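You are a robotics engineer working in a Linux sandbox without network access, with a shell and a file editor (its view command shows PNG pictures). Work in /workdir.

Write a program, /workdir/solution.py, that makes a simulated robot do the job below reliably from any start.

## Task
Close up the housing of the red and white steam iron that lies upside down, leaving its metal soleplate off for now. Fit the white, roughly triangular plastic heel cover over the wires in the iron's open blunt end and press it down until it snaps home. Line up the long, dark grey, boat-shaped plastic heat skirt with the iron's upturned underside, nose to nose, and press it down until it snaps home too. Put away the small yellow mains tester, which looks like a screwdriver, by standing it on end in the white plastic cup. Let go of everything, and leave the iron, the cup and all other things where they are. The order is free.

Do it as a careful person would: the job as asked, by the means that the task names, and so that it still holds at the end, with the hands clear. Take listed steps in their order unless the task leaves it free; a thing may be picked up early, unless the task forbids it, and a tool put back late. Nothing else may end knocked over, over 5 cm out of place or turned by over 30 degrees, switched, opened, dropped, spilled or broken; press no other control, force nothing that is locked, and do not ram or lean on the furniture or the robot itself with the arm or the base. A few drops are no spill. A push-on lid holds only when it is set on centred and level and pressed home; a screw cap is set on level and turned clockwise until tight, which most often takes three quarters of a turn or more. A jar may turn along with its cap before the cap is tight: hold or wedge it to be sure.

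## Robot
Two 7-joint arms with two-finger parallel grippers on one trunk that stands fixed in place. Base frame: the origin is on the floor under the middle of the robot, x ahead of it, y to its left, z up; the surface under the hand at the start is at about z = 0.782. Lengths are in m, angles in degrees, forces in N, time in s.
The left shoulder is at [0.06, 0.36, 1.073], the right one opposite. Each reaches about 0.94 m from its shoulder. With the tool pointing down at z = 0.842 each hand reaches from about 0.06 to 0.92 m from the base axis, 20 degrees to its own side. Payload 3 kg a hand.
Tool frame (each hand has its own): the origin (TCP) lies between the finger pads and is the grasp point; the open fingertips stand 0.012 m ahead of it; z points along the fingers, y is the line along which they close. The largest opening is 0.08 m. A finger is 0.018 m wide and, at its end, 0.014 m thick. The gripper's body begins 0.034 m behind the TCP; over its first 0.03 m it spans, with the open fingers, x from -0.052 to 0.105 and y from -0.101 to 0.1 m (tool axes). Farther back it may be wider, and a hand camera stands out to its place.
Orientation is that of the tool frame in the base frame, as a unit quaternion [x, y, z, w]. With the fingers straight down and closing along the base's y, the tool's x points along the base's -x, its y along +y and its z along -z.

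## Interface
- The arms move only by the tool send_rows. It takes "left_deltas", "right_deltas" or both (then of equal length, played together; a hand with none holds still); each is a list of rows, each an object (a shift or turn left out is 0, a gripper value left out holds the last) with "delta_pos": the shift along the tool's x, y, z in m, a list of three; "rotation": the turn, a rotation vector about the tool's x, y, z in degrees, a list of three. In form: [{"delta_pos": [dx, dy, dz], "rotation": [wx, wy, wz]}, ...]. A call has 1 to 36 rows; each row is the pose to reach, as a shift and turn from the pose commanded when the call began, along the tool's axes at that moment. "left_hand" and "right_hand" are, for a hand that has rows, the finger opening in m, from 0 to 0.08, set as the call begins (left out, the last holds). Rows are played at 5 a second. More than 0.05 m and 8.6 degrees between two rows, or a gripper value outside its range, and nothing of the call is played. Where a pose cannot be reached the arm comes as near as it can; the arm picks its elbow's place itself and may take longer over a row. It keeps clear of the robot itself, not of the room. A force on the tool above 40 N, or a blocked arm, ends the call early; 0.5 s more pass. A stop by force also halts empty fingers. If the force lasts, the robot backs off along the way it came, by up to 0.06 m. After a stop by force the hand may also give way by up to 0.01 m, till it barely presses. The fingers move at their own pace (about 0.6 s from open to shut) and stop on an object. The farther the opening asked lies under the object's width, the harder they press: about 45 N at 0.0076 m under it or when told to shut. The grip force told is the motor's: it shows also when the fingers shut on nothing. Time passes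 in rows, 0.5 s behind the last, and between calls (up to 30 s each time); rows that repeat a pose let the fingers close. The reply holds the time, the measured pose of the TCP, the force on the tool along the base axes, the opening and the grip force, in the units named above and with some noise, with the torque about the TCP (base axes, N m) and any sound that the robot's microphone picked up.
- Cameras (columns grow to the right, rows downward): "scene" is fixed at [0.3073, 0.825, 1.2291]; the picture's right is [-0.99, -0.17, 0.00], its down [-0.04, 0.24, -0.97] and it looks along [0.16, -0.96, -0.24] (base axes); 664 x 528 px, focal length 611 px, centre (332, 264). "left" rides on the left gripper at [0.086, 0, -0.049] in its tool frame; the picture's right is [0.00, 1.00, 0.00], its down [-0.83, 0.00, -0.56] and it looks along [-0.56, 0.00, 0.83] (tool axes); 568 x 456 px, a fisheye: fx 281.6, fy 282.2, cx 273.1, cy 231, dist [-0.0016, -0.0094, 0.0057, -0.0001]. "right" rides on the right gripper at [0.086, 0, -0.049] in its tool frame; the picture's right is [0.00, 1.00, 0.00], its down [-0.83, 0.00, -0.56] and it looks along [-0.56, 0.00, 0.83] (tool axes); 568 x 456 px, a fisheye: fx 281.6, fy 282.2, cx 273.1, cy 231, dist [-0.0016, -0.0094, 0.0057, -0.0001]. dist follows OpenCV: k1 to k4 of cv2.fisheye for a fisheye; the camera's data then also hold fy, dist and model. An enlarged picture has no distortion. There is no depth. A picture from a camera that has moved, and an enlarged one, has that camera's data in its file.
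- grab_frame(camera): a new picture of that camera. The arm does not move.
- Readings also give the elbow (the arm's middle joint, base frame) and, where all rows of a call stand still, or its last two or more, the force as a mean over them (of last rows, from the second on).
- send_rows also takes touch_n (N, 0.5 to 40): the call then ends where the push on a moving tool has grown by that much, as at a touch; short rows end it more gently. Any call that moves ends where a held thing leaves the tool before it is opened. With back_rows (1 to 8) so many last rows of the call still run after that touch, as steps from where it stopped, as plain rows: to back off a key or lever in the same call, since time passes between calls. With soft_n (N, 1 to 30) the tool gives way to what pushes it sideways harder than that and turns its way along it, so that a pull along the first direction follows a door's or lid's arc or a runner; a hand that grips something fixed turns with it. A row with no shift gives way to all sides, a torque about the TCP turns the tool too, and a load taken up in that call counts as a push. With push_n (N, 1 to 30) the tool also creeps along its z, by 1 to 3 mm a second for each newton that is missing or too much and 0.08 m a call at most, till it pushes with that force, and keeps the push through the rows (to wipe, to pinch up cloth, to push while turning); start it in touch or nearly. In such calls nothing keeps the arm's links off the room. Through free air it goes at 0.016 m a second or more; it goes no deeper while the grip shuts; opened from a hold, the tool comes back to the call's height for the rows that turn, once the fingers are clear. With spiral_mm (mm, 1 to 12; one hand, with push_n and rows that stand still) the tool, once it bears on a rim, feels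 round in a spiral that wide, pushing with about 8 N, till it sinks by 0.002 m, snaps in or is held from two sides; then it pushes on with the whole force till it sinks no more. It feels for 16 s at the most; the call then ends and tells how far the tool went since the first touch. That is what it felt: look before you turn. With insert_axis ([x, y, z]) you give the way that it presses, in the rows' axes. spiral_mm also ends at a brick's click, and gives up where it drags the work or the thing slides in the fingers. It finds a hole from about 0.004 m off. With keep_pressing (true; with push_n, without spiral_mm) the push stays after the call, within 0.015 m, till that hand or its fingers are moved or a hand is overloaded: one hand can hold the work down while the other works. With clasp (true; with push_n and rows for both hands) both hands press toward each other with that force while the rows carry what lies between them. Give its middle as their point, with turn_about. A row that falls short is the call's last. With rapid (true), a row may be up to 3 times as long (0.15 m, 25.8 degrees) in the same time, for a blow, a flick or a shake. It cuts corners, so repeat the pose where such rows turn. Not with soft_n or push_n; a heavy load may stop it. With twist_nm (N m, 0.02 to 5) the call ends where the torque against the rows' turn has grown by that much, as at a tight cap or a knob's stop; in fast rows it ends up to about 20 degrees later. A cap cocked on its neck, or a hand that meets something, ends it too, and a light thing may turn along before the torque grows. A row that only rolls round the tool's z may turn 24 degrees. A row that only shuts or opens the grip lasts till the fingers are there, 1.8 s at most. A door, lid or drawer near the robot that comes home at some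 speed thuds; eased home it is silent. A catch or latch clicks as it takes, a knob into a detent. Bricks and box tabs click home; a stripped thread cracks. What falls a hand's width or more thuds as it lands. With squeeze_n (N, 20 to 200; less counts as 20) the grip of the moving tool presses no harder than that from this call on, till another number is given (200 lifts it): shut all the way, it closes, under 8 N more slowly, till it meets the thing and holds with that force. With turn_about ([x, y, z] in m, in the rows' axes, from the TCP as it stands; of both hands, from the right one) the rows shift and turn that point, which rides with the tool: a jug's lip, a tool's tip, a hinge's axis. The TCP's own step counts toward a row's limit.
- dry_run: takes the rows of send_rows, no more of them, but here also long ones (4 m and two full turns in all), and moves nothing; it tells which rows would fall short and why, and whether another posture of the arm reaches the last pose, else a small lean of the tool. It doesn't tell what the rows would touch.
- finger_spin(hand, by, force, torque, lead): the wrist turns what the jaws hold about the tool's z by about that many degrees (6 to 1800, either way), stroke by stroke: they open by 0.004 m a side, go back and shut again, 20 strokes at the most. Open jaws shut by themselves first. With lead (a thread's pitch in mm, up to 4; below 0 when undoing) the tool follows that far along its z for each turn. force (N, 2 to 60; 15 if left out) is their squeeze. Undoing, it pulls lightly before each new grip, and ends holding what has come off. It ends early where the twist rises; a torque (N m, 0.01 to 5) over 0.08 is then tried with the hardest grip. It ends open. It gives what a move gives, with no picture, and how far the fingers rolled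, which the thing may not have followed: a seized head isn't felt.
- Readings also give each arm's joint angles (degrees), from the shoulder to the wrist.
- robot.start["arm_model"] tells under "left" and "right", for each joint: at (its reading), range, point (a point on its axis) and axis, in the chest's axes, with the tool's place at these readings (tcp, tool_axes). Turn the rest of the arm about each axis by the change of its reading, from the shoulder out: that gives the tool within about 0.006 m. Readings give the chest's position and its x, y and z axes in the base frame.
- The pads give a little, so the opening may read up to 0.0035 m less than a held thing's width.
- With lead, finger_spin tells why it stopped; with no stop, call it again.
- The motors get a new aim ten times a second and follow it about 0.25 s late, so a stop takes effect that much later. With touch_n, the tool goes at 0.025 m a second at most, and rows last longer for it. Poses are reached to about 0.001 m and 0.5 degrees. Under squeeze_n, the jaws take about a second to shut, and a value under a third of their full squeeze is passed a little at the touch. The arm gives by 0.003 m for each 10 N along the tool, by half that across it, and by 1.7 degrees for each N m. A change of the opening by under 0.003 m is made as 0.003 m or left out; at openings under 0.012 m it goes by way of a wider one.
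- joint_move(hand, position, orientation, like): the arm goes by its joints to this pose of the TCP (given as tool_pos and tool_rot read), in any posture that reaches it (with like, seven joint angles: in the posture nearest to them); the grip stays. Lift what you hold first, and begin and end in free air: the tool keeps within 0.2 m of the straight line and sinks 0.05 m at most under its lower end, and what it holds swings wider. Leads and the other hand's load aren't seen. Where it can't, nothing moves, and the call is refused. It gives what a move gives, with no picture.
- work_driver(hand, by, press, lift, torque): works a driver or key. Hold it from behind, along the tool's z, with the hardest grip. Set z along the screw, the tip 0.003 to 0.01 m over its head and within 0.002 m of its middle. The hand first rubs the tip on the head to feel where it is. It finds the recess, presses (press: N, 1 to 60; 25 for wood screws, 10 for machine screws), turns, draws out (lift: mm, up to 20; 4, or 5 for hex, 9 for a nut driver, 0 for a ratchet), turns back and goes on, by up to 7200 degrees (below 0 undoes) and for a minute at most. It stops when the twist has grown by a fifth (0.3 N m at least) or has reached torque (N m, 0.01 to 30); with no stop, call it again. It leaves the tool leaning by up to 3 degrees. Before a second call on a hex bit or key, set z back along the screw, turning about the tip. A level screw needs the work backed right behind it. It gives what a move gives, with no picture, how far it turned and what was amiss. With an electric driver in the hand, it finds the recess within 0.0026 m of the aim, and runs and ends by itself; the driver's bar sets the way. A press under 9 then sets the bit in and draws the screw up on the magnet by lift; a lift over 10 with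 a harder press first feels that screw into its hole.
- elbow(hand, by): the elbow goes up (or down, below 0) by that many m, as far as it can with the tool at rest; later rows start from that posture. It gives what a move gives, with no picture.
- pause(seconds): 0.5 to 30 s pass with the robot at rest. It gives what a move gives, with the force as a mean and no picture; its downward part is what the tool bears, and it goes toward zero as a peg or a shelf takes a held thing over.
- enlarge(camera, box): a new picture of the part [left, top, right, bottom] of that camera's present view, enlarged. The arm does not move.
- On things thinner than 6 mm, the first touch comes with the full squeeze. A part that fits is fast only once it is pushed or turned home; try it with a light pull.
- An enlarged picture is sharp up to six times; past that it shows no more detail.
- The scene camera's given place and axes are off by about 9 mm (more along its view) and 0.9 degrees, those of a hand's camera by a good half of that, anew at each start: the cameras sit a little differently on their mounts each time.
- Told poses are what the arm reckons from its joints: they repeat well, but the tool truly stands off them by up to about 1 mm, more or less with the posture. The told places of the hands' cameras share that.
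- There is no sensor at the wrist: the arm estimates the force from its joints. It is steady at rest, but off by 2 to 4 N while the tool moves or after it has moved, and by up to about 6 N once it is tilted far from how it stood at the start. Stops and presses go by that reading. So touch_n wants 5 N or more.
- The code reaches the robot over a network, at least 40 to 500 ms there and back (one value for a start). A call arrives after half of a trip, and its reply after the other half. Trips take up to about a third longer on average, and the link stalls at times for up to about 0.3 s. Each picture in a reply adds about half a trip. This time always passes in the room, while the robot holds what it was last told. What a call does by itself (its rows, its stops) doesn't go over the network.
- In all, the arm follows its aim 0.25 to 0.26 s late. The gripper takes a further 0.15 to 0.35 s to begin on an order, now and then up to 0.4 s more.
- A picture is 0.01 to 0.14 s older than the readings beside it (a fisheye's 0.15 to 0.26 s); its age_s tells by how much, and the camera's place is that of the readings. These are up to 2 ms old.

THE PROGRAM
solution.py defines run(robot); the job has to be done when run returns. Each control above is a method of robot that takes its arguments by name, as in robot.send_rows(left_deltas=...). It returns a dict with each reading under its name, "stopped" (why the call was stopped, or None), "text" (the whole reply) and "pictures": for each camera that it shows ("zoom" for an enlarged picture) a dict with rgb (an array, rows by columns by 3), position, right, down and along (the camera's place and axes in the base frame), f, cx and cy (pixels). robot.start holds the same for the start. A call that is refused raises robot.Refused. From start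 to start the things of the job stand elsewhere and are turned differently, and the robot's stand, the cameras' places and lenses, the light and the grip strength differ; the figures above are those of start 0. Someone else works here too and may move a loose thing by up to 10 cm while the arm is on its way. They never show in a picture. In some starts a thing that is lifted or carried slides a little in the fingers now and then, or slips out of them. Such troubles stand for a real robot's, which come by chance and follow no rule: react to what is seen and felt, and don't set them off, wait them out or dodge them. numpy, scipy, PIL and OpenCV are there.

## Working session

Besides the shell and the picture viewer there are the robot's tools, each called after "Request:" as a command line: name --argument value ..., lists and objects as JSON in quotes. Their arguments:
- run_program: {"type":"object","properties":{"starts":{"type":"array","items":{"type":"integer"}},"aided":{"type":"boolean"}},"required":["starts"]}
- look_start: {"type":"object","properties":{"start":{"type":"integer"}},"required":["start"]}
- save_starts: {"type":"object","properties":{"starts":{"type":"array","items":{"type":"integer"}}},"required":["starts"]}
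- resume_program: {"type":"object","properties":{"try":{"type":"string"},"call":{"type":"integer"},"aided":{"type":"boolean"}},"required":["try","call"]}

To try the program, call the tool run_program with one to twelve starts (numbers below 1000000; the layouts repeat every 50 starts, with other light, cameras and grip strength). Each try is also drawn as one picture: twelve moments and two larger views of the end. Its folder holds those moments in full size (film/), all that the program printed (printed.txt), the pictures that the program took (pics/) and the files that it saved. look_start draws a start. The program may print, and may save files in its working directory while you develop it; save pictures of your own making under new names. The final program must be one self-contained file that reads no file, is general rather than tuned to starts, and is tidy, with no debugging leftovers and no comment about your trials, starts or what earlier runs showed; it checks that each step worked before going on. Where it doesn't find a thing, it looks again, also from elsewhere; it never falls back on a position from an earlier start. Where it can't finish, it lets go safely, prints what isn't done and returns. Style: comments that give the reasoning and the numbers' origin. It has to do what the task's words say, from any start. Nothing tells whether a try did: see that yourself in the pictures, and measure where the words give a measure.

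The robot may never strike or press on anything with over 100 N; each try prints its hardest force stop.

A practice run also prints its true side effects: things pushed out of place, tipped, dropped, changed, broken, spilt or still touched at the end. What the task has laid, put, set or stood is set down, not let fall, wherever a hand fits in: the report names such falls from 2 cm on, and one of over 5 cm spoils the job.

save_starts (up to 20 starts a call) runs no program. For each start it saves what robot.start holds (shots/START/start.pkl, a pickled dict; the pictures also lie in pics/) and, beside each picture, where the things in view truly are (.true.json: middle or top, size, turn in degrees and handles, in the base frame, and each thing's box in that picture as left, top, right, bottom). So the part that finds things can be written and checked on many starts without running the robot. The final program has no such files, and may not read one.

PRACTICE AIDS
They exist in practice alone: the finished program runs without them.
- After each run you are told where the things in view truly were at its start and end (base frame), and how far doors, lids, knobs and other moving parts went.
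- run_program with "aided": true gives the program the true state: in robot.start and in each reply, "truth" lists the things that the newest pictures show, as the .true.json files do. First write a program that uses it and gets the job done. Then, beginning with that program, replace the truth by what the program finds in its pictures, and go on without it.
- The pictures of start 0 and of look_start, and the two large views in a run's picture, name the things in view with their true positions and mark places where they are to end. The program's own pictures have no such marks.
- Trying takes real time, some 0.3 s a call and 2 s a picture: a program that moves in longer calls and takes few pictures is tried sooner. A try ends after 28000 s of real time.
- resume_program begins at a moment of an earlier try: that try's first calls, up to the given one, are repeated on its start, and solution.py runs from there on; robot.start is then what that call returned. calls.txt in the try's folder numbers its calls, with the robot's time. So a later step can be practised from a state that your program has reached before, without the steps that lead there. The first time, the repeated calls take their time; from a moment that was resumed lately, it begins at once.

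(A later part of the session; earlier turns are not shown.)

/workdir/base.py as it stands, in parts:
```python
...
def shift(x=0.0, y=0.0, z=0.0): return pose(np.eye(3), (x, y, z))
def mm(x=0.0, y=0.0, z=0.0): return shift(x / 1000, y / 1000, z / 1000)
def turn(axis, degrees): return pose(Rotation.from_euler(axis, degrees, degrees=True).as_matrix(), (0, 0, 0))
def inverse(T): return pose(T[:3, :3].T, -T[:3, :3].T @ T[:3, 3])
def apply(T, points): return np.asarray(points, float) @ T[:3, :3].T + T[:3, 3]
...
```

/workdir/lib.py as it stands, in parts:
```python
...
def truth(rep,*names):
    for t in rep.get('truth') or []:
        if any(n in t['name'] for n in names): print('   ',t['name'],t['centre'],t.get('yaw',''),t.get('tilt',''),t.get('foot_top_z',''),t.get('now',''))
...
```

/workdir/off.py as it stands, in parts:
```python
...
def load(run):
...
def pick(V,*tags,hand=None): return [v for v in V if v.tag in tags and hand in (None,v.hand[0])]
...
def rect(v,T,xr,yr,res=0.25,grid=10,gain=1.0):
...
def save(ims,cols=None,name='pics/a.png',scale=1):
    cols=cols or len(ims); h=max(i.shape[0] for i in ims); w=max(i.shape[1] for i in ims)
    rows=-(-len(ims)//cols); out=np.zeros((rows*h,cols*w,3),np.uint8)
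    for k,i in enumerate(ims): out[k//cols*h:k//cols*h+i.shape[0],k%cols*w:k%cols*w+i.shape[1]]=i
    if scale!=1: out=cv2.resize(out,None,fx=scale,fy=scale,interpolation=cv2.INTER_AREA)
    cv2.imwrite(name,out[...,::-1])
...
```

```bash
cd /workdir && cat vis.py fit.py off.py mb.py
```

```text
class View:
    """One picture with the pose of the camera that took it."""
    def __init__(self, picture, tool, hand):
        self.rgb, self.tool, self.hand = picture['rgb'], tool, hand
        self.told = axes(picture['along'], picture['down'], (tool @ MOUNT)[:3, 3])
        self.T = self.told
        self.focal = np.array([picture['f'], picture.get('fy', picture['f'])])
        self.centre = np.array([picture['cx'], picture['cy']])
        self.dist = picture['dist'] if picture.get('model') == 'fisheye' else None

    def correct(self, error):
        turned = self.tool[:3, :3] @ Rotation.from_rotvec(error[3:6]).as_matrix() @ self.tool[:3, :3].T
        self.T = pose(turned @ self.told[:3, :3], self.told[:3, 3] + self.tool[:3, :3] @ error[:3] + error[6:])
        return self

    @property
    def eye(self):
        return self.T[:3, 3]

    def bend(self, angle):
        return np.polyval(np.r_[self.dist[::-1], 1.0], angle * angle)

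    def project(self, points):
        p = (points - self.eye) @ self.T[:3, :3]
        if self.dist is None:
            scale = 1 / np.maximum(p[..., 2], 1e-4)
        else:
            off = np.hypot(p[..., 0], p[..., 1]) + 1e-12
            angle = np.arctan2(off, p[..., 2])
            scale = angle * self.bend(angle) / off
        return self.centre + self.focal * p[..., :2] * scale[..., None]

    def rays(self, pixels):
        a = (pixels - self.centre) / self.focal
        bent = angle = np.linalg.norm(a, axis=-1, keepdims=True) + 1e-12
        if self.dist is None:
            angle = np.arctan(bent)
        else:
            for _ in range(4):
                angle = bent / self.bend(angle)
        return np.concatenate([a / bent * np.sin(angle), np.cos(angle)], -1) @ self.T[:3, :3].T

    def inside(self, pixels, margin=3):
        size = np.array(self.rgb.shape[1::-1])
        return ((pixels > margin) & (pixels < size - 1 - margin)).all(-1)


def grid(x_range, y_range, z, cell):
    x, y = np.meshgrid(np.arange(*x_range, cell), np.arange(*y_range, cell))
    return np.stack([x, y, np.full_like(x, z)], -1)


def sample(image, pixels):
    return cv2.remap(image, pixels.astype(np.float32), None, cv2.INTER_LINEAR, borderMode=cv2.BORDER_REPLICATE)


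def keypoints(view, cell=0.0008):
    plane = grid((0.35, 1.0), (-0.35, 0.3), 0.806, cell)
    pixels = view.project(plane)
    grey = cv2.remap(cv2.cvtColor(view.rgb, cv2.COLOR_RGB2GRAY), pixels.astype(np.float32), None, cv2.INTER_CUBIC)
    mask = cv2.erode(view.inside(pixels).astype(np.uint8), np.ones((15, 15)))
    found, codes = cv2.SIFT_create(2500, contrastThreshold=0.02).detectAndCompute(cv2.createCLAHE(2.0).apply(grey), mask)
    at = np.array([k.pt for k in found]).reshape(-1, 2)
    return view.project(plane[0, 0] + np.c_[at * cell, np.zeros(len(at))]), codes


def ray_gaps(a, b, pixels_a, pixels_b):
    ray_a, ray_b = a.rays(pixels_a), b.rays(pixels_b)
    normal, base = np.cross(ray_a, ray_b), b.eye - a.eye
    sine = np.linalg.norm(normal, axis=1) + 1e-9
    reach = np.sum(np.cross(base, ray_b) * normal, 1) / sine ** 2
    return normal @ base / sine, a.eye[2] + reach * ray_a[:, 2]


def matches(views):
    keys = [keypoints(v) for v in views]
    pairs = []
    for i, a in enumerate(views):
        for j, b in enumerate(views[:i]):
            good = [m for m, n in cv2.BFMatcher().knnMatch(keys[i][1], keys[j][1], k=2) if m.distance < 0.75 * n.distance]
            pa, pb = keys[i][0][[m.queryIdx for m in good]], keys[j][0][[m.trainIdx for m in good]]
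            gap, height = ray_gaps(a, b, pa, pb)
            ok = (np.abs(gap) < 0.03) & (np.abs(height - 0.82) < 0.1)
            if ok.sum() > 5:
                pairs.append((a, b, pa[ok], pb[ok]))
    return pairs


def calibrate(views, pairs):
    def errors(x):
        return {'left': x[:9], 'right': np.r_[x[9:], 0, 0, 0]}
    def residuals(x):
        for v in views:
            v.correct(errors(x)[v.hand])
        return np.concatenate([ray_gaps(*p)[0] * 1000 for p in pairs] + [x / 0.02])
    x = np.zeros(15)
    for scale in (3, 1, 0.4):
        o = least_squares(residuals, x, loss='cauchy', f_scale=scale, x_scale=0.01); x = o.x
    r = residuals(x)
    return errors(x), r, np.sqrt(np.diag(np.linalg.inv(o.jac.T @ o.jac)))
from scipy.interpolate import make_interp_spline
BRIGHTER, REDDER, YELLOWER = np.eye(3)
ANY = np.zeros(3)
POINT, TANGENT, FACING, STEP, CONE, RADIUS = slice(0, 3), slice(3, 6), slice(6, 9), slice(9, 12), 12, 13


def edge(corners, step=ANY, facing=UP, cone=70, smooth=False, spacing=3.0):
    corners = np.array(corners, float)
    along = np.r_[0, np.cumsum(np.linalg.norm(np.diff(corners, axis=0), axis=1))]
    line = make_interp_spline(along, corners / 1000, k=3 if smooth else 1)
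    n = max(2, round(along[-1] / spacing))
    at = (np.arange(n) + 0.5) * along[-1] / n
    return np.column_stack([line(at), unit(line(at, 1)), np.tile(np.r_[unit(facing), step, np.cos(np.radians(cone)), 0.0], (n, 1))])


def circle(x, y, z, radius, step=ANY, cone=70, spacing=2.0):
    a = np.linspace(0, 2 * np.pi, 13)
    return edge(np.column_stack([x + radius * np.cos(a), y + radius * np.sin(a), z + 0 * a]), step, UP, cone, True, spacing)


def placed(T, shape):
    shape = shape.copy()
    shape[:, POINT] = apply(T, shape[:, POINT])
    for part in (TANGENT, FACING):
        shape[:, part] = shape[:, part] @ T[:3, :3].T
    return shape


def mirrored(shape):
    return np.vstack([shape, shape * np.r_[1, -1, 1, -1, 1, -1, 1, -1, 1, 1, 1, 1, 1, 1]])


def channels(rgb):
    r, g, b = np.log(cv2.GaussianBlur(rgb.astype(np.float32), (0, 0), 0.7) + 12).transpose(2, 0, 1)
    return np.dstack([(r + g + b) / 3, r - g, (r + g) / 2 - b])


def probe(view, shape, reach):
    """Where the picture's edges lie beside the shape's."""
    if not hasattr(view, 'channels'): view.channels = channels(view.rgb)
    sight = shape[:, POINT] - view.eye
    across = np.cross(shape[:, TANGENT], unit(sight))
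    seen = (-np.sum(shape[:, FACING] * unit(sight), 1) >= shape[:, CONE]) & (np.linalg.norm(across, axis=1) > 0.3)
    across = unit(across)
    points = shape[:, POINT] + across * shape[:, RADIUS, None]
    seen &= view.inside(view.project(points), 6)
    if seen.sum() < 3:
        return None
    shape, points, across = shape[seen], points[seen], across[seen]
    pixel = np.linalg.norm(sight[seen], axis=1) / view.focal[0]
    width = np.maximum(reach / pixel, 1.2)
    n = int(4 * width.max()) + 3
    offsets = np.arange(-n, n + 1) * 0.5
    lines = points[:, None] + (across * pixel[:, None])[:, None] * offsets[:, None]
    profile = sum(sample(view.channels, view.project(lines + k * (shape[:, TANGENT] * pixel[:, None])[:, None])) for k in (-1.5, 0, 1.5)) / 3
    slope = (profile[:, 3:-1] - profile[:, 1:-3] + (profile[:, 4:] - profile[:, :-4]) / 2) / 2
    offsets = offsets[2:-2]
    signed = np.einsum('ijk,ik->ij', slope, shape[:, STEP])
    response = np.where(shape[:, STEP].any(1)[:, None], signed, np.linalg.norm(slope, axis=2))
    a, b, c = response[:, :-2], response[:, 1:-1], response[:, 2:]
    strength = np.where((b >= a) & (b > c) & (b > 0), b ** 2 / (b ** 2 + 0.03 ** 2) * (1 + b) , 0)
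    best = np.argmax(strength * np.exp(-0.5 * (offsets[1:-1] / width[:, None]) ** 2), 1)
    a, b, c, strength = (m[np.arange(len(best)), best] for m in (a, b, c, strength))
    found = (offsets[1:-1][best] + 0.25 * np.clip((a - c) / np.minimum(a - 2 * b + c, -1e-9), -1, 1)) * pixel
    return dict(seen=seen, points=points, across=across, found=found, strength=np.minimum(strength, 1), pixel=pixel)


def refine(bodies, reaches=(0.004, 0.003, 0.002, 0.0012, 0.0007, 0.0005), wobble=0.0004):
    """bodies: (shape, pose, views, slack); slack = six sigmas in the body's frame."""
    views = list({id(v): v for b in bodies for v in b[2]}.values())
    poses = [b[1] for b in bodies]
    sigma = np.concatenate([b[3] for b in bodies] + [np.full(3 * len(views), wobble)])
    total, first = np.zeros(len(sigma)), 6 * len(bodies)
    for reach in reaches:
        rows, found, noise, strength, owner = [], [], [], [], []
        for k, (shape, _, own, _) in enumerate(bodies):
            for v in own:
                i = first + 3 * views.index(v)
                T = shift(*total[i:i + 3]) @ poses[k]
                hit = probe(v, placed(T, shape), reach)
                if hit is None: continue
                J = np.zeros((len(hit['found']), len(sigma)))
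                local = hit['across'] @ T[:3, :3]
                J[:, 6 * k:6 * k + 6] = np.c_[local, np.cross(apply(inverse(T), hit['points']), local)]
                J[:, i:i + 3] = hit['across']
                rows.append(J); found.append(hit['found']); noise.append(np.hypot(0.0003, 0.5 * hit['pixel'])); strength.append(hit['strength']); owner.append(np.full(len(J), k))
        if not rows: return poses, np.zeros(len(bodies))
        J, found, noise, strength, owner = np.vstack(rows), *map(np.concatenate, (found, noise, strength, owner))
        step = np.zeros(len(sigma))
        for _ in range(5):
            weight = strength / noise ** 2 / (1 + ((found - J @ step) / np.maximum(noise, reach / 2)) ** 2) ** 2
            H = J.T @ (J * weight[:, None]) / 4 + np.diag(sigma ** -2.0)
            step = np.linalg.solve(H, J.T @ (weight * found) / 4 - total / sigma ** 2)
        total += step
        poses = [T @ motion(step[6 * k:6 * k + 6]) for k, T in enumerate(poses)]
    agree = strength * np.exp(-0.5 * ((found - J @ step) / noise) ** 2)
    refine.sd = np.sqrt(np.diag(np.linalg.inv(H)))
    return poses, np.array([agree[owner == k].sum() / max(20, np.sum(owner == k)) for k in range(len(bodies))])
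RESTING = np.array([0.02, 0.02, 0.001, 0.002, 0.002, 0.2])
LOOSE = np.array([0.02, 0.02, 0.02, 0.1, 0.1, 0.2])
exec(open('base.py').read()); exec(open('vis.py').read()); exec(open('fit.py').read())
import os,glob,time
np.set_printoptions(suppress=True,precision=2,linewidth=170)
def load(run):
    P=pickle.load(open('runs/%s/log.pkl'%run,'rb')); V=[]
    for p in P:
        v=View(p,p['T'],p['hand']); v.tag=p['tag']; v.truth=p['truth']; V.append(v)
    f='runs/%s/cal.pkl'%run
    if not os.path.exists(f):
        S=[v for v in V if v.tag=='survey']; c,r,s=calibrate(S,matches(S)); pickle.dump(c,open(f,'wb'))
        print(run,np.median(abs(r)).round(3),len(r),[np.r_[c[h][:3]*1000,np.degrees(c[h][3:6]),c[h][6:]*1000] for h in c])
    c=pickle.load(open(f,'rb'))
    for v in V: v.correct(c[v.hand])
    return V
def pick(V,*tags,hand=None): return [v for v in V if v.tag in tags and hand in (None,v.hand[0])]
def tpose(v,name):
    t=v.truth[name]; return shift(*t['centre'])@turn('z',t['yaw'])
def tiron(v): return tpose(v,'steam iron housing')@mm(0,6.5,0)
def tskirt(v): return tpose(v,'iron heat skirt')@mm(0,0,-13)
def rect(v,T,xr,yr,res=0.25,grid=10,gain=1.0):
    xs=np.arange(xr[0],xr[1],res); ys=np.arange(yr[1],yr[0],-res); x,y=np.meshgrid(xs,ys)
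    im=cv2.remap(v.rgb,v.project(apply(T,np.stack([x,y,0*x],-1)/1000)).astype(np.float32),None,cv2.INTER_CUBIC)
    im=np.clip(255*(im/255.)**(1/gain),0,255).astype(np.uint8)
    if grid:
        ov=im.copy()
        for i in range(int(np.ceil(xr[0]/grid)),int(xr[1]/grid)+1):
            u=int(round((i*grid-xr[0])/res)); cv2.line(ov,(u,0),(u,len(ys)),(0,255,0) if i%5 else (255,255,0),1)
        for i in range(int(np.ceil(yr[0]/grid)),int(yr[1]/grid)+1):
            u=int(round((yr[1]-i*grid)/res)); cv2.line(ov,(0,u),(len(xs),u),(0,255,0) if i%5 else (255,255,0),1)
        im=cv2.addWeighted(im,0.8,ov,0.2,0)
        for i in range(int(np.ceil(xr[0]/grid/2)),int(xr[1]/grid/2)+1): cv2.putText(im,str(i*2*grid),(int((i*2*grid-xr[0])/res)-12,12),0,0.4,(255,0,255),1)
        for i in range(int(np.ceil(yr[0]/grid/2)),int(yr[1]/grid/2)+1): cv2.putText(im,str(i*2*grid),(0,int((yr[1]-i*2*grid)/res)+4),0,0.4,(255,0,255),1)
    return im
def save(ims,cols=None,name='pics/a.png',scale=1):
    cols=cols or len(ims); h=max(i.shape[0] for i in ims); w=max(i.shape[1] for i in ims)
    rows=-(-len(ims)//cols); out=np.zeros((rows*h,cols*w,3),np.uint8)
    for k,i in enumerate(ims): out[k//cols*h:k//cols*h+i.shape[0],k%cols*w:k%cols*w+i.shape[1]]=i
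    if scale!=1: out=cv2.resize(out,None,fx=scale,fy=scale,interpolation=cv2.INTER_AREA)
    cv2.imwrite(name,out[...,::-1])
RUNS=['020_start0']+['021_start%d'%s for s in (1,4,18,37,45,28)]
def draw(v,shape,T,gain=1.4,size=None,crop=True,reach=0.0007):
    S=placed(T,shape); h=probe(v,S,reach); im=np.clip(255*(v.rgb/255.)**(1/gain),0,255).astype(np.uint8)
    if h is None: return cv2.resize(im,(size or 500,size or 500))
    uv=v.project(h['points']); lo=np.maximum(uv.min(0)-12,0).astype(int); hi=np.minimum(uv.max(0)+12,im.shape[1::-1]).astype(int)
    if not crop: lo=np.zeros(2,int); hi=np.array(im.shape[1::-1])
    k=(size or 800)/max(hi-lo); im=cv2.resize(im[lo[1]:hi[1],lo[0]:hi[0]],None,fx=k,fy=k,interpolation=cv2.INTER_CUBIC)
    ok=h['strength']*np.exp(-0.5*(h['found']/np.hypot(0.0003,0.5*h['pixel']))**2)
    for p,o in zip((uv-lo+0.5)*k-0.5,ok): cv2.circle(im,tuple((p*4).round().astype(int).tolist()),5,(0,255,0) if o>0.4 else (255,0,255),-1,cv2.LINE_AA,2)
    return im
def old():
    Z,F,Z6=pickle.load(open('m1.pkl','rb')); out=[]
    for p in Z+Z6:
        v=View(p,np.eye(4),'right'); v.T=v.told=axes(p['along'],p['down'],p['position']); out.append(v)
    return out
exec(open('off.py').read())
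class E:
    def __init__(s,name,kind,par,sd=2.0,mirror=False,**kw): s.name,s.kind,s.par,s.kw,s.mirror,s.sd=name,kind,np.array(par,float),kw,mirror,sd; s.p0=s.par.copy()
    def build(s,par=None):
        par=s.par if par is None else par
        if s.kind=='circle': S=circle(*par,**s.kw)
        elif s.kind=='loop': S=edge(np.vstack([par,par[:1]]),**s.kw)
        else: S=edge(par,**s.kw)
        return mirrored(S) if s.mirror else S
def build(M): return np.vstack([e.build() for e in M])
def adjust(M,obs,reach,verbose=False):
    for e in M:
        S=e.build(); n=e.par.size; D=np.zeros((len(S),3,n))
        for k in range(n):
            for h in (0.001,-0.001):
                p=e.par.copy(); p.flat[k]+=h; S2=e.build(p)
                if len(S2)==len(S): D[:,:,k]=(S2[:,:3]-S[:,:3])/h; break
        J=[];f=[];w=[];nz=[]
        for v,T in obs:
            h=probe(v,placed(T,S),reach)
            if h is None: continue
            J.append(np.einsum('ij,ijk->ik',h['across']@T[:3,:3],D[h['seen']])); f.append(h['found']); w.append(h['strength']); nz.append(np.hypot(0.0003,0.5*h['pixel']))
        if not J: continue
        J=np.vstack(J); f,w,nz=map(np.concatenate,(f,w,nz)); st=np.zeros(n); P=np.ones(n)/np.broadcast_to(e.sd,e.par.shape).ravel()**2
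        P=np.diag(P)
        if e.kind=='open' and (e.kw.get('smooth') or len(e.par)==2):
            t=unit(np.gradient(e.par,axis=0))
            for i in range(len(t)): P[3*i:3*i+3,3*i:3*i+3]+=np.outer(t[i],t[i])/0.3**2
        for _ in range(6):
            W=w/nz**2/(1+((f-J@st)/np.maximum(nz,reach/2))**2)**2/6
            st=np.linalg.solve(J.T@(J*W[:,None])+P,J.T@(W*f)-P@(e.par-e.p0).ravel())
        e.par=e.par+st.reshape(e.par.shape); e.q=np.mean(w*np.exp(-0.5*((f-J@st)/nz)**2))
def report(M):
    for e in M: print(e.name,'%.2f'%e.q,np.round(e.par,1).tolist())
def back(eye,pts,surf):
    "pts: 3D points on a proxy plane; slide them along the ray from eye to surf(p)=0"
    out=[]
    for p in np.array(pts,float):
        t=np.linspace(0.6,1.5,900); L=np.array(eye)+t[:,None]*(p-eye); out.append(L[np.argmin(np.abs([surf(q) for q in L]))])
    return np.array(out)
```

```bash
cd /workdir && cat mh.py ms.py && ls runs runs/022_start25 shots/0 shots/0/pics && cat shots/0/pics/000_scene.true.json | head -c 3500
```

```text
exec(open('mb.py').read())
V=load('022_start25'); I0=shift(.901,-.066,.867)@turn('z',66)@mm(0,6.5,0)
F=(0,1,-0.6); WIN=np.array([-0.7,-0.2,-0.7])
M=[E('oval','open',[(-35,23.4,-50),(-73,23.7,-49),(-105,25,-42.5),(-121,26.5,-34),(-128,29.5,-24),(-127,34,-12),(-115,42,1),(-87.5,49,13),(-29,50.6,18.7),(29,43,17),(58,31,11),(72,20,1.5),(77,11,-11),(71,9,-26)],3,step=REDDER,facing=F,smooth=True),
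 E('window low','open',[(78,29,31),(62,35,27),(25,44,23.5),(-20,49,23),(-52,51,26),(-68,51,30)],3,step=WIN,facing=F,smooth=True),
 E('window up','open',[(-68,52,34),(-52,55,38),(-15.5,56,42.5),(32,50,43.5),(63,39,40.5),(78,30,36.5)],3,step=WIN,facing=F,smooth=True),
 E('stripe','open',[(86,8,-21.5),(107,7.5,8),(129,7,35.7)],3,step=REDDER,facing=(0.4,1,-0.6),smooth=False),
 E('post','circle',(-94,-41,51,4.2),1,step=BRIGHTER),
 E('posthole','circle',(-94,-41,51,1.2),1,step=-BRIGHTER,spacing=1.2),
 E('rim','open',[(30,-46.5,60.5),(-10,-53.3,60.5),(-50,-55.4,60.5),(-85,-54.8,60.5)],1,step=BRIGHTER,smooth=True,facing=(0,0.2,1)),
 E('rear rim','open',[(-103,-52.7,51),(-124,-50.8,51)],1,step=BRIGHTER,facing=(0,0.2,1)),
 E('panel','open',[(-138,32.6,2),(-136,20,-41),(-136,-20,-41),(-138,-32.6,2)],1.5,step=REDDER,facing=(-1,0,-0.3)),
 E('lug','loop',[(-144,-52.7,56),(-138,-52.7,56),(-138,-46,56),(-144,-46,56)],0.7,step=BRIGHTER,spacing=2),
 E('lug2','loop',[(-144,46,56),(-138,46,56),(-138,52.7,56),(-144,52.7,56)],0.7,step=BRIGHTER,spacing=2),
 E('square','loop',[(-132,45,3),(-132,47,13),(-124,47,13),(-124,45,3)][::-1],2,step=REDDER,spacing=2,facing=F),
 ]
obs=[(v,I0) for v in pick(V,'loose','iron','pregrip')]
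for it,reach in enumerate((0.003,0.002,0.002,0.0015,0.0015,0.001,0.001,0.0007,0.0007,0.0005,0.0005)):
    adjust(M,obs,reach)
    if it in (3,6):
        for e in M: e.p0=e.par.copy()
report(M); S=build(M)
pickle.dump([(e.name,e.par) for e in M],open('mh.pkl','wb'))
L=pick(V,'loose')
save([draw(L[i],S,I0,size=560,crop=False) for i in (0,4,5,7,11,14)],3)
exec(open('mb.py').read())
V=load('022_start25'); S0=shift(.882,-.034,.928)@turn('z',57)
top=lambda L,z:[( -40+(x+40)*(235-z)/231, 15+(y-15)*(235-z)/231, z) for x,y in L]
M=[E('far rim','open',top([(-105,-64),(-70,-66.5),(-35,-66.5),(0,-62.5),(40,-54),(80,-40),(105,-27),(126,-14)],12),1.5,smooth=True,cone=65),
 E('near rim nose','open',top([(126,15),(108,27),(90,37)],12),1.5,cone=65),
 E('near rim low','open',top([(68,44),(40,54),(10,61),(-20,65)],3),1.5,cone=65,smooth=True),
 E('near rim rear','open',top([(-32,65.5),(-55,66.5),(-80,66),(-105,63)],12),1.5,cone=65,smooth=True),
 E('far floor','open',top([(-103,-53.5),(-70,-56),(-35,-55.5),(0,-52),(40,-44),(80,-29),(100,-19),(116,-7)],2),1.5,step=BRIGHTER,smooth=True,facing=(0,0.4,1),cone=60),
 E('near floor nose','open',top([(116,8),(98,21),(80,32)],2),1.5,step=BRIGHTER,facing=(0,-0.6,1),cone=55),
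 E('near floor rear','open',top([(-40,62),(-70,61),(-103,58)],2),1.5,step=BRIGHTER,facing=(0,-0.6,1),cone=55),
 E('rear a','open',[(-125,-33,4),(-124.5,-48,4)],1.5,cone=60),
 E('rear b','open',[(-124.5,48,4),(-125,26,4)],1.5,cone=60),
 E('disc a','circle',(-89.5,-20,8,4),1,step=YELLOWER,spacing=1.5),
 E('disc b','circle',(-89.5,20,8,4),1,step=YELLOWER,spacing=1.5),
 E('hole a','circle',(-111.5,-38.5,2,5),1,cone=45),
 E('hole b','circle',(-52.5,5,3,8.7),1,cone=50),
 E('hole c','circle',(34,3,2,10.3),1,cone=60,spacing=3),
 E('ring','circle',(-70,-5,5,8),1,step=-BRIGHTER,cone=40),
 E('window','loop',[(-38,19.5,3),(-28,7,3),(-15.5,14,3),(-25.5,29,3)],1.5,cone=55),
 E('pin a','circle',(-101,-35,17,1.5),1,step=-BRIGHTER,spacing=1.2,cone=45),
 E('pin b','circle',(-101,35,17,1.5),1,step=-BRIGHTER,spacing=1.2,cone=45),
 E('pin c','circle',(75,0,17,1.5),1.5,step=-BRIGHTER,spacing=1.2,cone=45),
 E('keel','open',[(-115,55,0),(-70,60,0),(-20,60,0),(30,52,0),(80,34,0),(115,12,0)],2,step=BRIGHTER,smooth=True,facing=(0,1,-0.6),cone=60),
 ]
G=[[pick(V,'loose','iron','pregrip'),S0],[pick(V,'seated','snapped'),tskirt(pick(V,'seated')[0])]]
for it,reach in enumerate((0.002,0.002,0.0015,0.0015,0.001,0.001,0.0007,0.0007,0.0005,0.0005)):
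    adjust(M,[(v,T) for g,T in G[:1+(it>1)] for v in g],reach)
    if it>=1: (G[1][1],),q=refine([(build(M),G[1][1],G[1][0],RESTING)],reaches=(reach*1.5,reach))
    if it in (3,6):
        for e in M: e.p0=e.par.copy()
report(M); S=build(M)
pickle.dump([(e.name,e.par) for e in M],open('ms.pkl','wb'))
L=pick(V,'loose'); K=pick(V,'seated')
save([draw(L[i],S,S0,size=560,crop=False) for i in (0,1,8)]+[draw(K[i],S,G[1][1],size=560,crop=False) for i in (3,4,8)],3)
runs:
002_start1
005_start13
005_start25
005_start7
006_start25
007_start25
008_start7
009_start7
010_start7
011_start7
012_start7
013_start7
014_start7
015_start7
016_start7
017_start7
018_start7
019_start7
020_start0
021_start1
021_start18
021_start28
021_start37
021_start4
021_start45
022_start25

runs/022_start25:
cal.pkl
calls.txt
film
film.png
log.pkl
pics
printed.txt
solution.py

shots/0:
pics
start.pkl

shots/0/pics:
000_left.json
000_left.png
000_left.true.json
000_right.json
000_right.png
000_right.true.json
000_scene.json
000_scene.png
000_scene.true.json
{"time_s": 0.0, "things": [{"name": "steam iron housing", "centre": [0.901, -0.066, 0.867], "size": [0.286, 0.134, 0.122], "yaw": 66.0, "tilt": 0, "foot_top_z": [0.806, 0.928], "box": [0, 259, 156, 355]}, {"name": "yellow mains tester", "centre": [0.486, -0.13, 0.788], "size": [0.013, 0.013, 0.132], "yaw": -90.0, "tilt": 90, "foot_top_z": [0.782, 0.795], "box": [279, 349, 355, 359]}, {"name": "plastic cup", "centre": [0.363, 0.019, 0.83], "size": [0.074, 0.072, 0.1], "yaw": 134.0, "tilt": 0, "foot_top_z": [0.78, 0.88], "box": [356, 334, 409, 417]}, {"name": "iron soleplate", "centre": [0.713, -0.135, 0.815], "size": [0.207, 0.106, 0.018], "yaw": 147.0, "tilt": 180, "foot_top_z": [0.806, 0.824], "box": [138, 314, 231, 353]}, {"name": "black rag", "centre":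 [0.676, -0.425, 0.799], "corners": [[0.779, -0.282, 0.809], [0.633, -0.268, 0.79], [0.586, -0.575, 0.785], [0.71, -0.573, 0.792]], "top_z": 0.833, "own_corners": [[0.662, -0.26, 0.785], [0.586, -0.575, 0.785], [0.706, -0.574, 0.785], [0.779, -0.282, 0.809]], "lies_open": 0.56, "box": [188, 269, 311, 325]}, {"name": "iron heat skirt", "centre": [0.882, -0.034, 0.941], "size": [0.254, 0.128, 0.026], "yaw": 57.0, "tilt": 0, "foot_top_z": [0.928, 0.954], "box": [0, 254, 150, 304]}, {"name": "pliers handle", "centre": [0.822, -0.365, 0.812], "handles": [[0.776, -0.388, 0.813]], "moves": "turns", "axis": [0.0, 0.0, -1.0], "pivot": [0.868, -0.344, 0.813], "now": 0.0, "shut_open": [0.0, 32.0], "box": [152, 284, 224, 297]}, {"name": "bit case lid", "centre": [0.779, 0.1, 0.819], "handles": [[0.743, 0.082, 0.819]], "moves": "turns", "axis": [-0.46, 0.89, 0.0], "pivot": [0.815, 0.118, 0.818], "now": -0.0, "shut_open": [0.0, 165.0], "box": [49, 367, 115, 417]}, {"name": "steel spring clip", "centre": [0.793, -0.41, 0.808], "size": [0.062, 0.017, 0.004], "yaw": -148.0, "tilt": 0, "foot_top_z": [0.806, 0.81]}, {"name": "red steam seal", "centre": [0.733, 0.062, 0.809], "size": [0.014, 0.014, 0.007], "yaw": -90.0, "tilt": 0, "foot_top_z": [0.806, 0.813], "box": [124, 381, 134, 389]}, {"name": "long red screwdriver", "centre": [0.783, -0.239, 0.816], "size": [0.021, 0.021, 0.288], "yaw": -87.0, "tilt": 90, "foot_top_z": [0.806, 0.827], "box": [149, 307, 250, 314]}, {"name": "iron heel cover", "centre": [0.541, 0.099, 0.789], "size": [0.015, 0.12, 0.126], "yaw": -56.0, "tilt": 90, "foot_top_z": [0.782, 0.797], "box": [215, 400, 310, 461]}, {"name": "screwdriver bit case", "centre": [0.776, 0.108, 0.81], "size": [0.146, 0.076, 0.008], "yaw": -63.0, "tilt": 0, "foot_top_z": [0.806, 0.814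], "box": [50, 370, 114, 426]}, {"name": "red pliers", "centre": [0.837, -0.377, 0.813], "size": [0.205, 0.044, 0.013], "yaw": 38.0, "tilt": 0, "foot_top_z": [0.806, 0.819], "box": [151, 279, 224, 299]}, {"name": "white fan capacitor", "centre": [0.809, -0.455, 0.818], "size": [0.027, 0.025, 0.069], "yaw": -36.0, "tilt": 90, "foot_top_z": [0.801, 0.834], "box": [190, 269, 220, 282]}, {"name": "green screwdriver", "centre": [0.851, -0.275, 0.821], "size": [0.029, 0.029, 0.231], "yaw": -80.0, "tilt": 90, "foot_top_z": [0.806, 0.835], "box": [150, 298, 210, 302]}]}
```

View /workdir/start0/pics/000_scene.png

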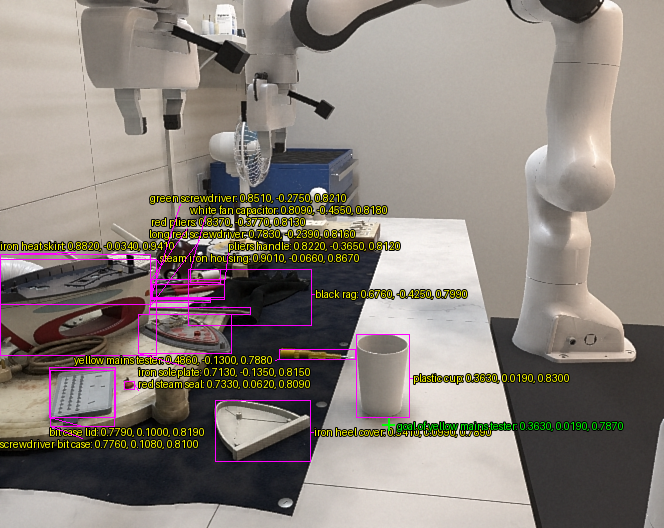

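```bash
cd /workdir && cat > t.py <<'E'
exec(open('off.py').read())
V=load('022_start25')
print([(v.tag,v.hand[0]) for v in V])
save([v.rgb for v in pick(V,'survey')],4,scale=0.8)
save([cv2.resize(v.rgb,(480,480)) for v in pick(V,'covermodel','testermodel','cupmodel')],4,name='pics/b.png')
E
python t.py; python ms.py
```

```text
[('survey', 'l'), ('survey', 'l'), ('survey', 'l'), ('survey', 'l'), ('survey', 'l'), ('survey', 'l'), ('survey', 'r'), ('survey', 'r'), ('survey', 'r'), ('survey', 'r'), ('survey', 'r'), ('survey', 'r'), ('loose', 'r'), ('loose', 'r'), ('loose', 'r'), ('loose', 'r'), ('loose', 'r'), ('loose', 'r'), ('loose', 'l'), ('loose', 'l'), ('loose', 'l'), ('loose', 'l'), ('loose', 'l'), ('loose', 'l'), ('loose', 'l'), ('loose', 'l'), ('loose', 'l'), ('covermodel', 'l'), ('covermodel', 'l'), ('covermodel', 'l'), ('covermodel', 'l'), ('covermodel', 'l'), ('testermodel', 'r'), ('testermodel', 'r'), ('testermodel', 'r'), ('cupmodel', 'r'), ('cupmodel', 'r'), ('cupmodel', 'r'), ('iron', 'r'), ('iron', 'l'), ('pregrip', 'r'), ('pregrip', 'r'), ('lifted', 'r'), ('lifted', 'l'), ('hover', 'r'), ('hover', 'l'), ('laid', 'r'), ('laid', 'l'), ('snapped', 'r'), ('snapped', 'l'), ('snapped', 'r'), ('seated', 'r'), ('seated', 'r'), ('seated', 'r'), ('seated', 'r'), ('seated', 'r'), ('seated', 'r'), ('seated', 'l'), ('seated', 'l'), ('seated', 'l'), ('seated', 'l'), ('seated', 'l'), ('cover', 'l'), ('cover', 'l'), ('inleft', 'l'), ('present', 'l'), ('present', 'r'), ('handed', 'l'), ('handed', 'r'), ('behind', 'r'), ('behind', 'l'), ('near', 'r'), ('near', 'l'), ('closed', 'r'), ('closed', 'l'), ('done', 'r'), ('done', 'r'), ('done', 'r'), ('done', 'r')]
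far rim 0.72 [[-102.7, -59.4, 14.0], [-69.1, -62.5, 15.2], [-35.2, -62.8, 15.1], [-1.4, -59.8, 15.2], [37.3, -51.3, 15.1], [75.9, -38.0, 12.6], [100.2, -25.9, 11.6], [120.2, -12.9, 12.7]]
near rim nose 0.51 [[120.2, 15.1, 11.0], [102.3, 25.4, 13.7], [84.9, 35.3, 12.4]]
near rim low 0.70 [[67.8, 42.2, 3.2], [39.8, 52.3, 3.4], [9.9, 59.6, 3.6], [-20.2, 63.4, 3.6]]
near rim rear 0.55 [[-32.3, 63.5, 11.4], [-54.5, 63.7, 11.9], [-78.5, 62.9, 10.6], [-102.7, 60.5, 10.5]]
far floor 0.51 [[-103.6, -53.7, 4.2], [-70.3, -56.3, 4.7], [-34.9, -56.5, 4.5], [0.5, -53.0, 4.7], [40.6, -44.2, 2.7], [80.0, -26.9, 5.4], [100.3, -17.5, 2.7], [117.6, -7.7, 1.1]]
near floor nose 0.83 [[117.0, 7.3, 3.1], [97.7, 18.7, 4.1], [79.1, 29.0, 2.6]]
near floor rear 0.67 [[-40.0, 60.4, 3.4], [-70.2, 59.8, 3.0], [-103.4, 56.9, 2.5]]
rear a 0.74 [[-123.2, -32.9, 2.8], [-123.2, -47.9, 2.9]]
rear b 0.61 [[-122.9, 47.9, 3.1], [-124.7, 26.0, 3.2]]
disc a 0.54 [-90.1, -20.1, 6.9, 4.0]
disc b 0.50 [-90.3, 19.8, 6.9, 4.1]
hole a 0.70 [-113.1, -38.9, 3.0, 5.0]
hole b 0.66 [-54.1, 4.6, 2.7, 8.8]
hole c 0.51 [33.1, 2.0, 2.3, 10.3]
ring 0.76 [-71.6, -5.6, 3.4, 8.2]
window 0.58 [[-38.9, 19.5, 3.1], [-28.8, 6.3, 2.9], [-17.0, 12.0, 2.8], [-27.2, 27.9, 3.4]]
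pin a 0.87 [-102.1, -34.2, 15.7, 1.1]
pin b 0.71 [-102.2, 33.7, 15.8, 1.1]
pin c 0.48 [73.1, -0.8, 14.4, 2.4]
keel 0.79 [[-115.2, 56.6, 1.9], [-70.2, 62.7, 1.8], [-19.8, 63.0, 1.9], [30.7, 54.7, 1.9], [81.0, 36.1, 2.0], [116.8, 15.0, 1.7]]
```

View /workdir/pics/b.png

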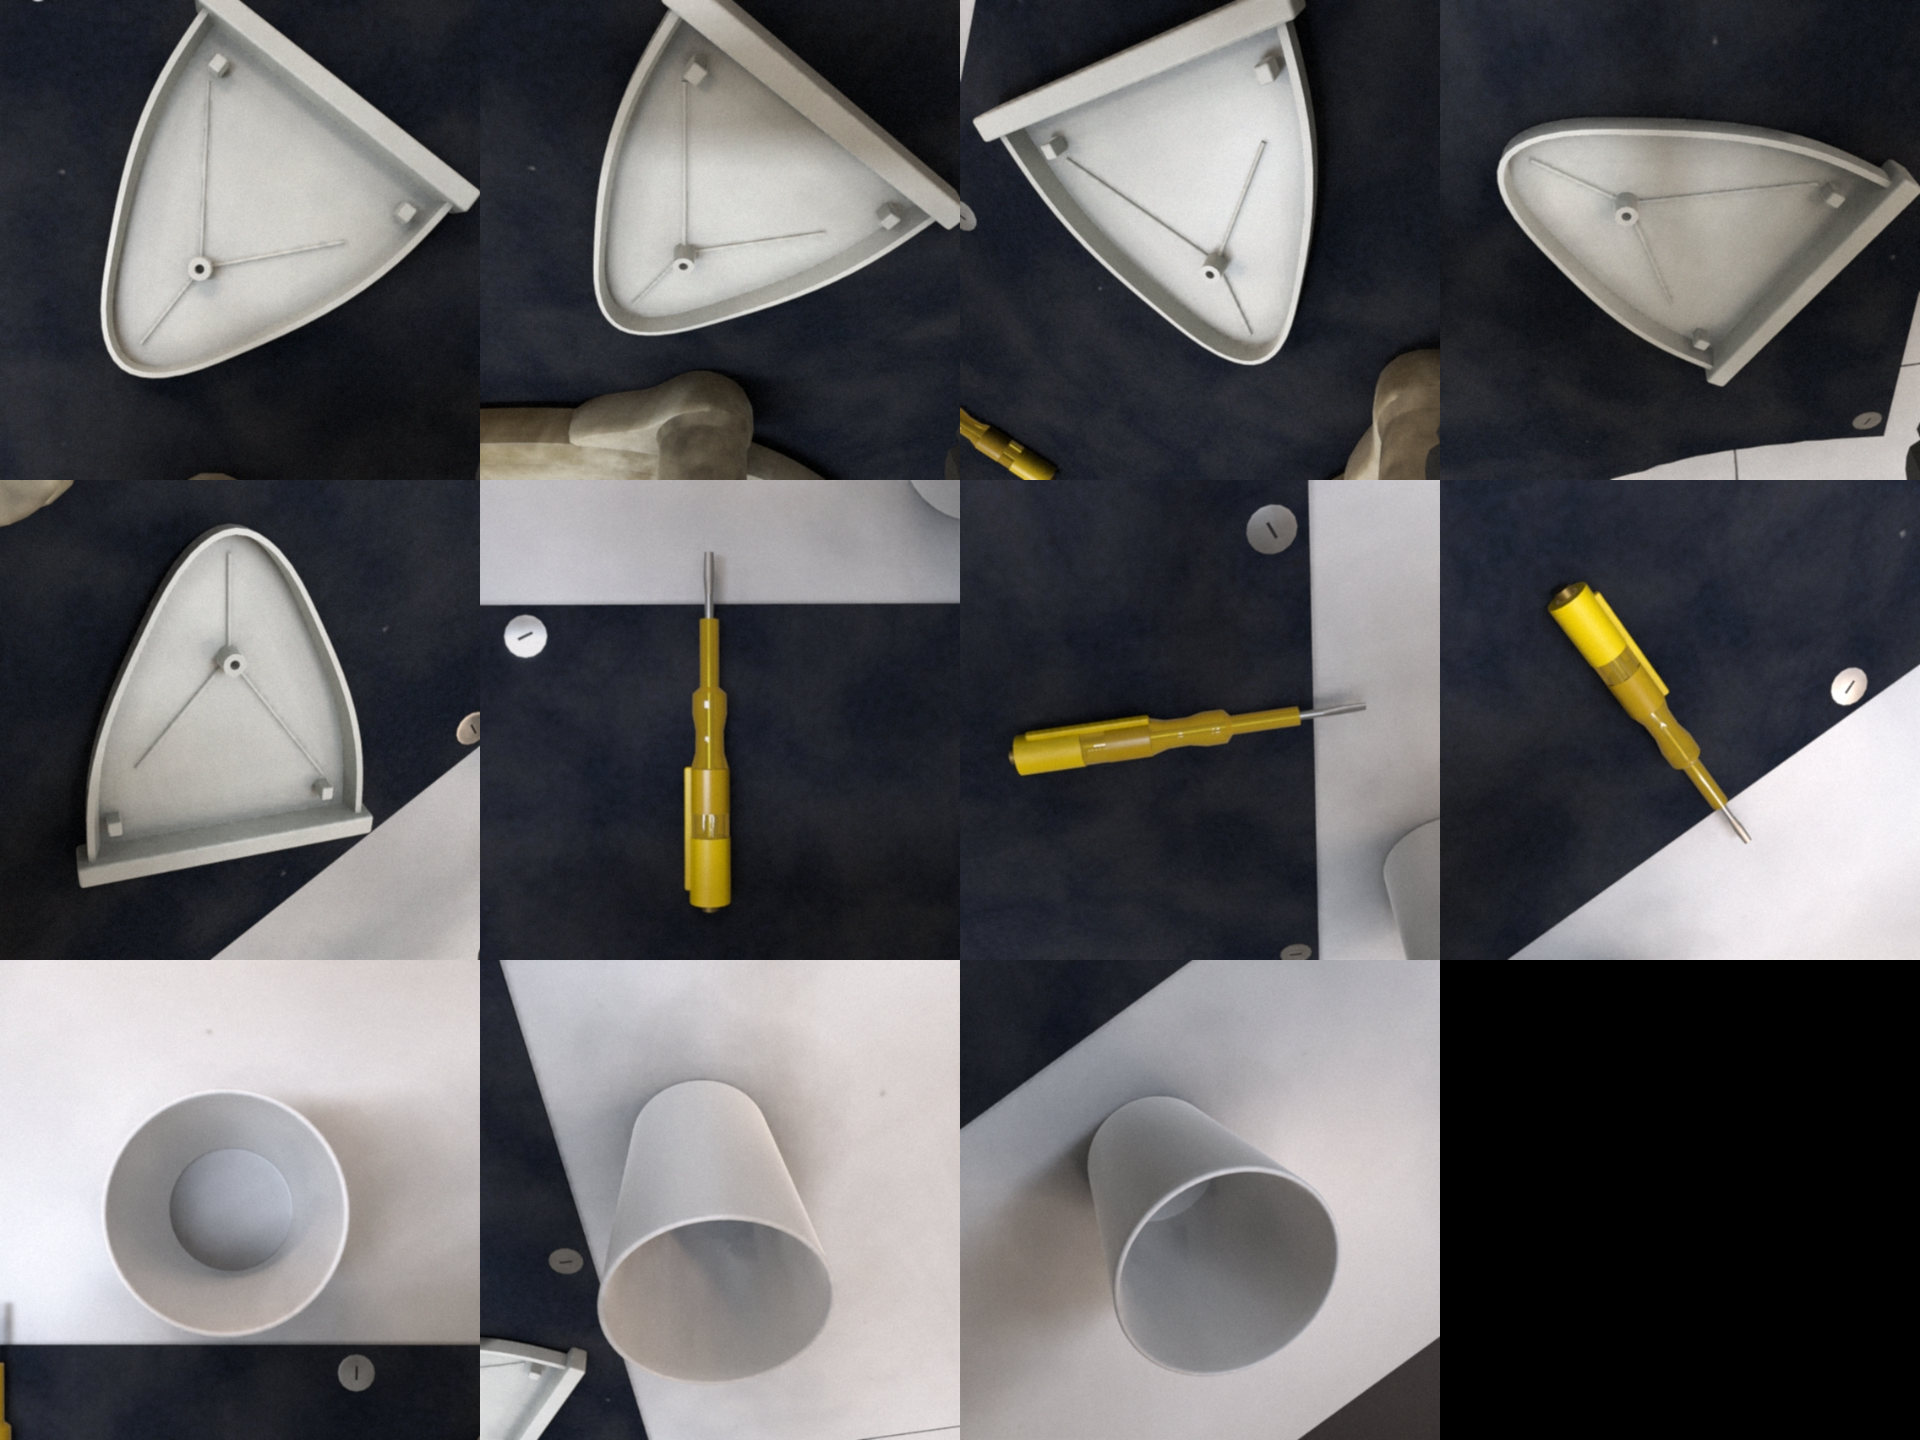

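```bash
cd /workdir && cat > t.py <<'E'
exec(open('off.py').read())
V=load('022_start25')
K=pick(V,'covermodel'); print(K[0].truth['iron heel cover'])
C=shift(.541,.099,.7895)@turn('z',-38.3)
T=shift(.486,-.13,.7885)@turn('z',180)
print(K[0].truth['yellow mains tester'],K[0].truth['plastic cup'])
a=rect(K[0],C@mm(z=4.5),(-70,70),(-70,70),res=0.15)
b=rect(pick(V,'testermodel')[0],T,(-70,70),(-15,15),res=0.15,gain=1.3)
c=rect(pick(V,'testermodel')[1],T,(-70,70),(-15,15),res=0.15,gain=1.3)
cv2.imwrite('pics/a.png',np.vstack([a,b,c])[...,::-1])
print(apply(inverse(C),K[0].eye))
E
python t.py
```

```text
{'name': 'iron heel cover', 'centre': [0.541, 0.099, 0.789], 'size': [0.015, 0.12, 0.126], 'yaw': -56.0, 'tilt': 90, 'foot_top_z': [0.782, 0.797]}
{'name': 'yellow mains tester', 'centre': [0.486, -0.13, 0.788], 'size': [0.013, 0.013, 0.132], 'yaw': -90.0, 'tilt': 90, 'foot_top_z': [0.782, 0.795]} {'name': 'plastic cup', 'centre': [0.378, -0.028, 0.83], 'size': [0.074, 0.072, 0.1], 'yaw': 92.0, 'tilt': 0, 'foot_top_z': [0.78, 0.88]}
[0.   0.   0.21]
```

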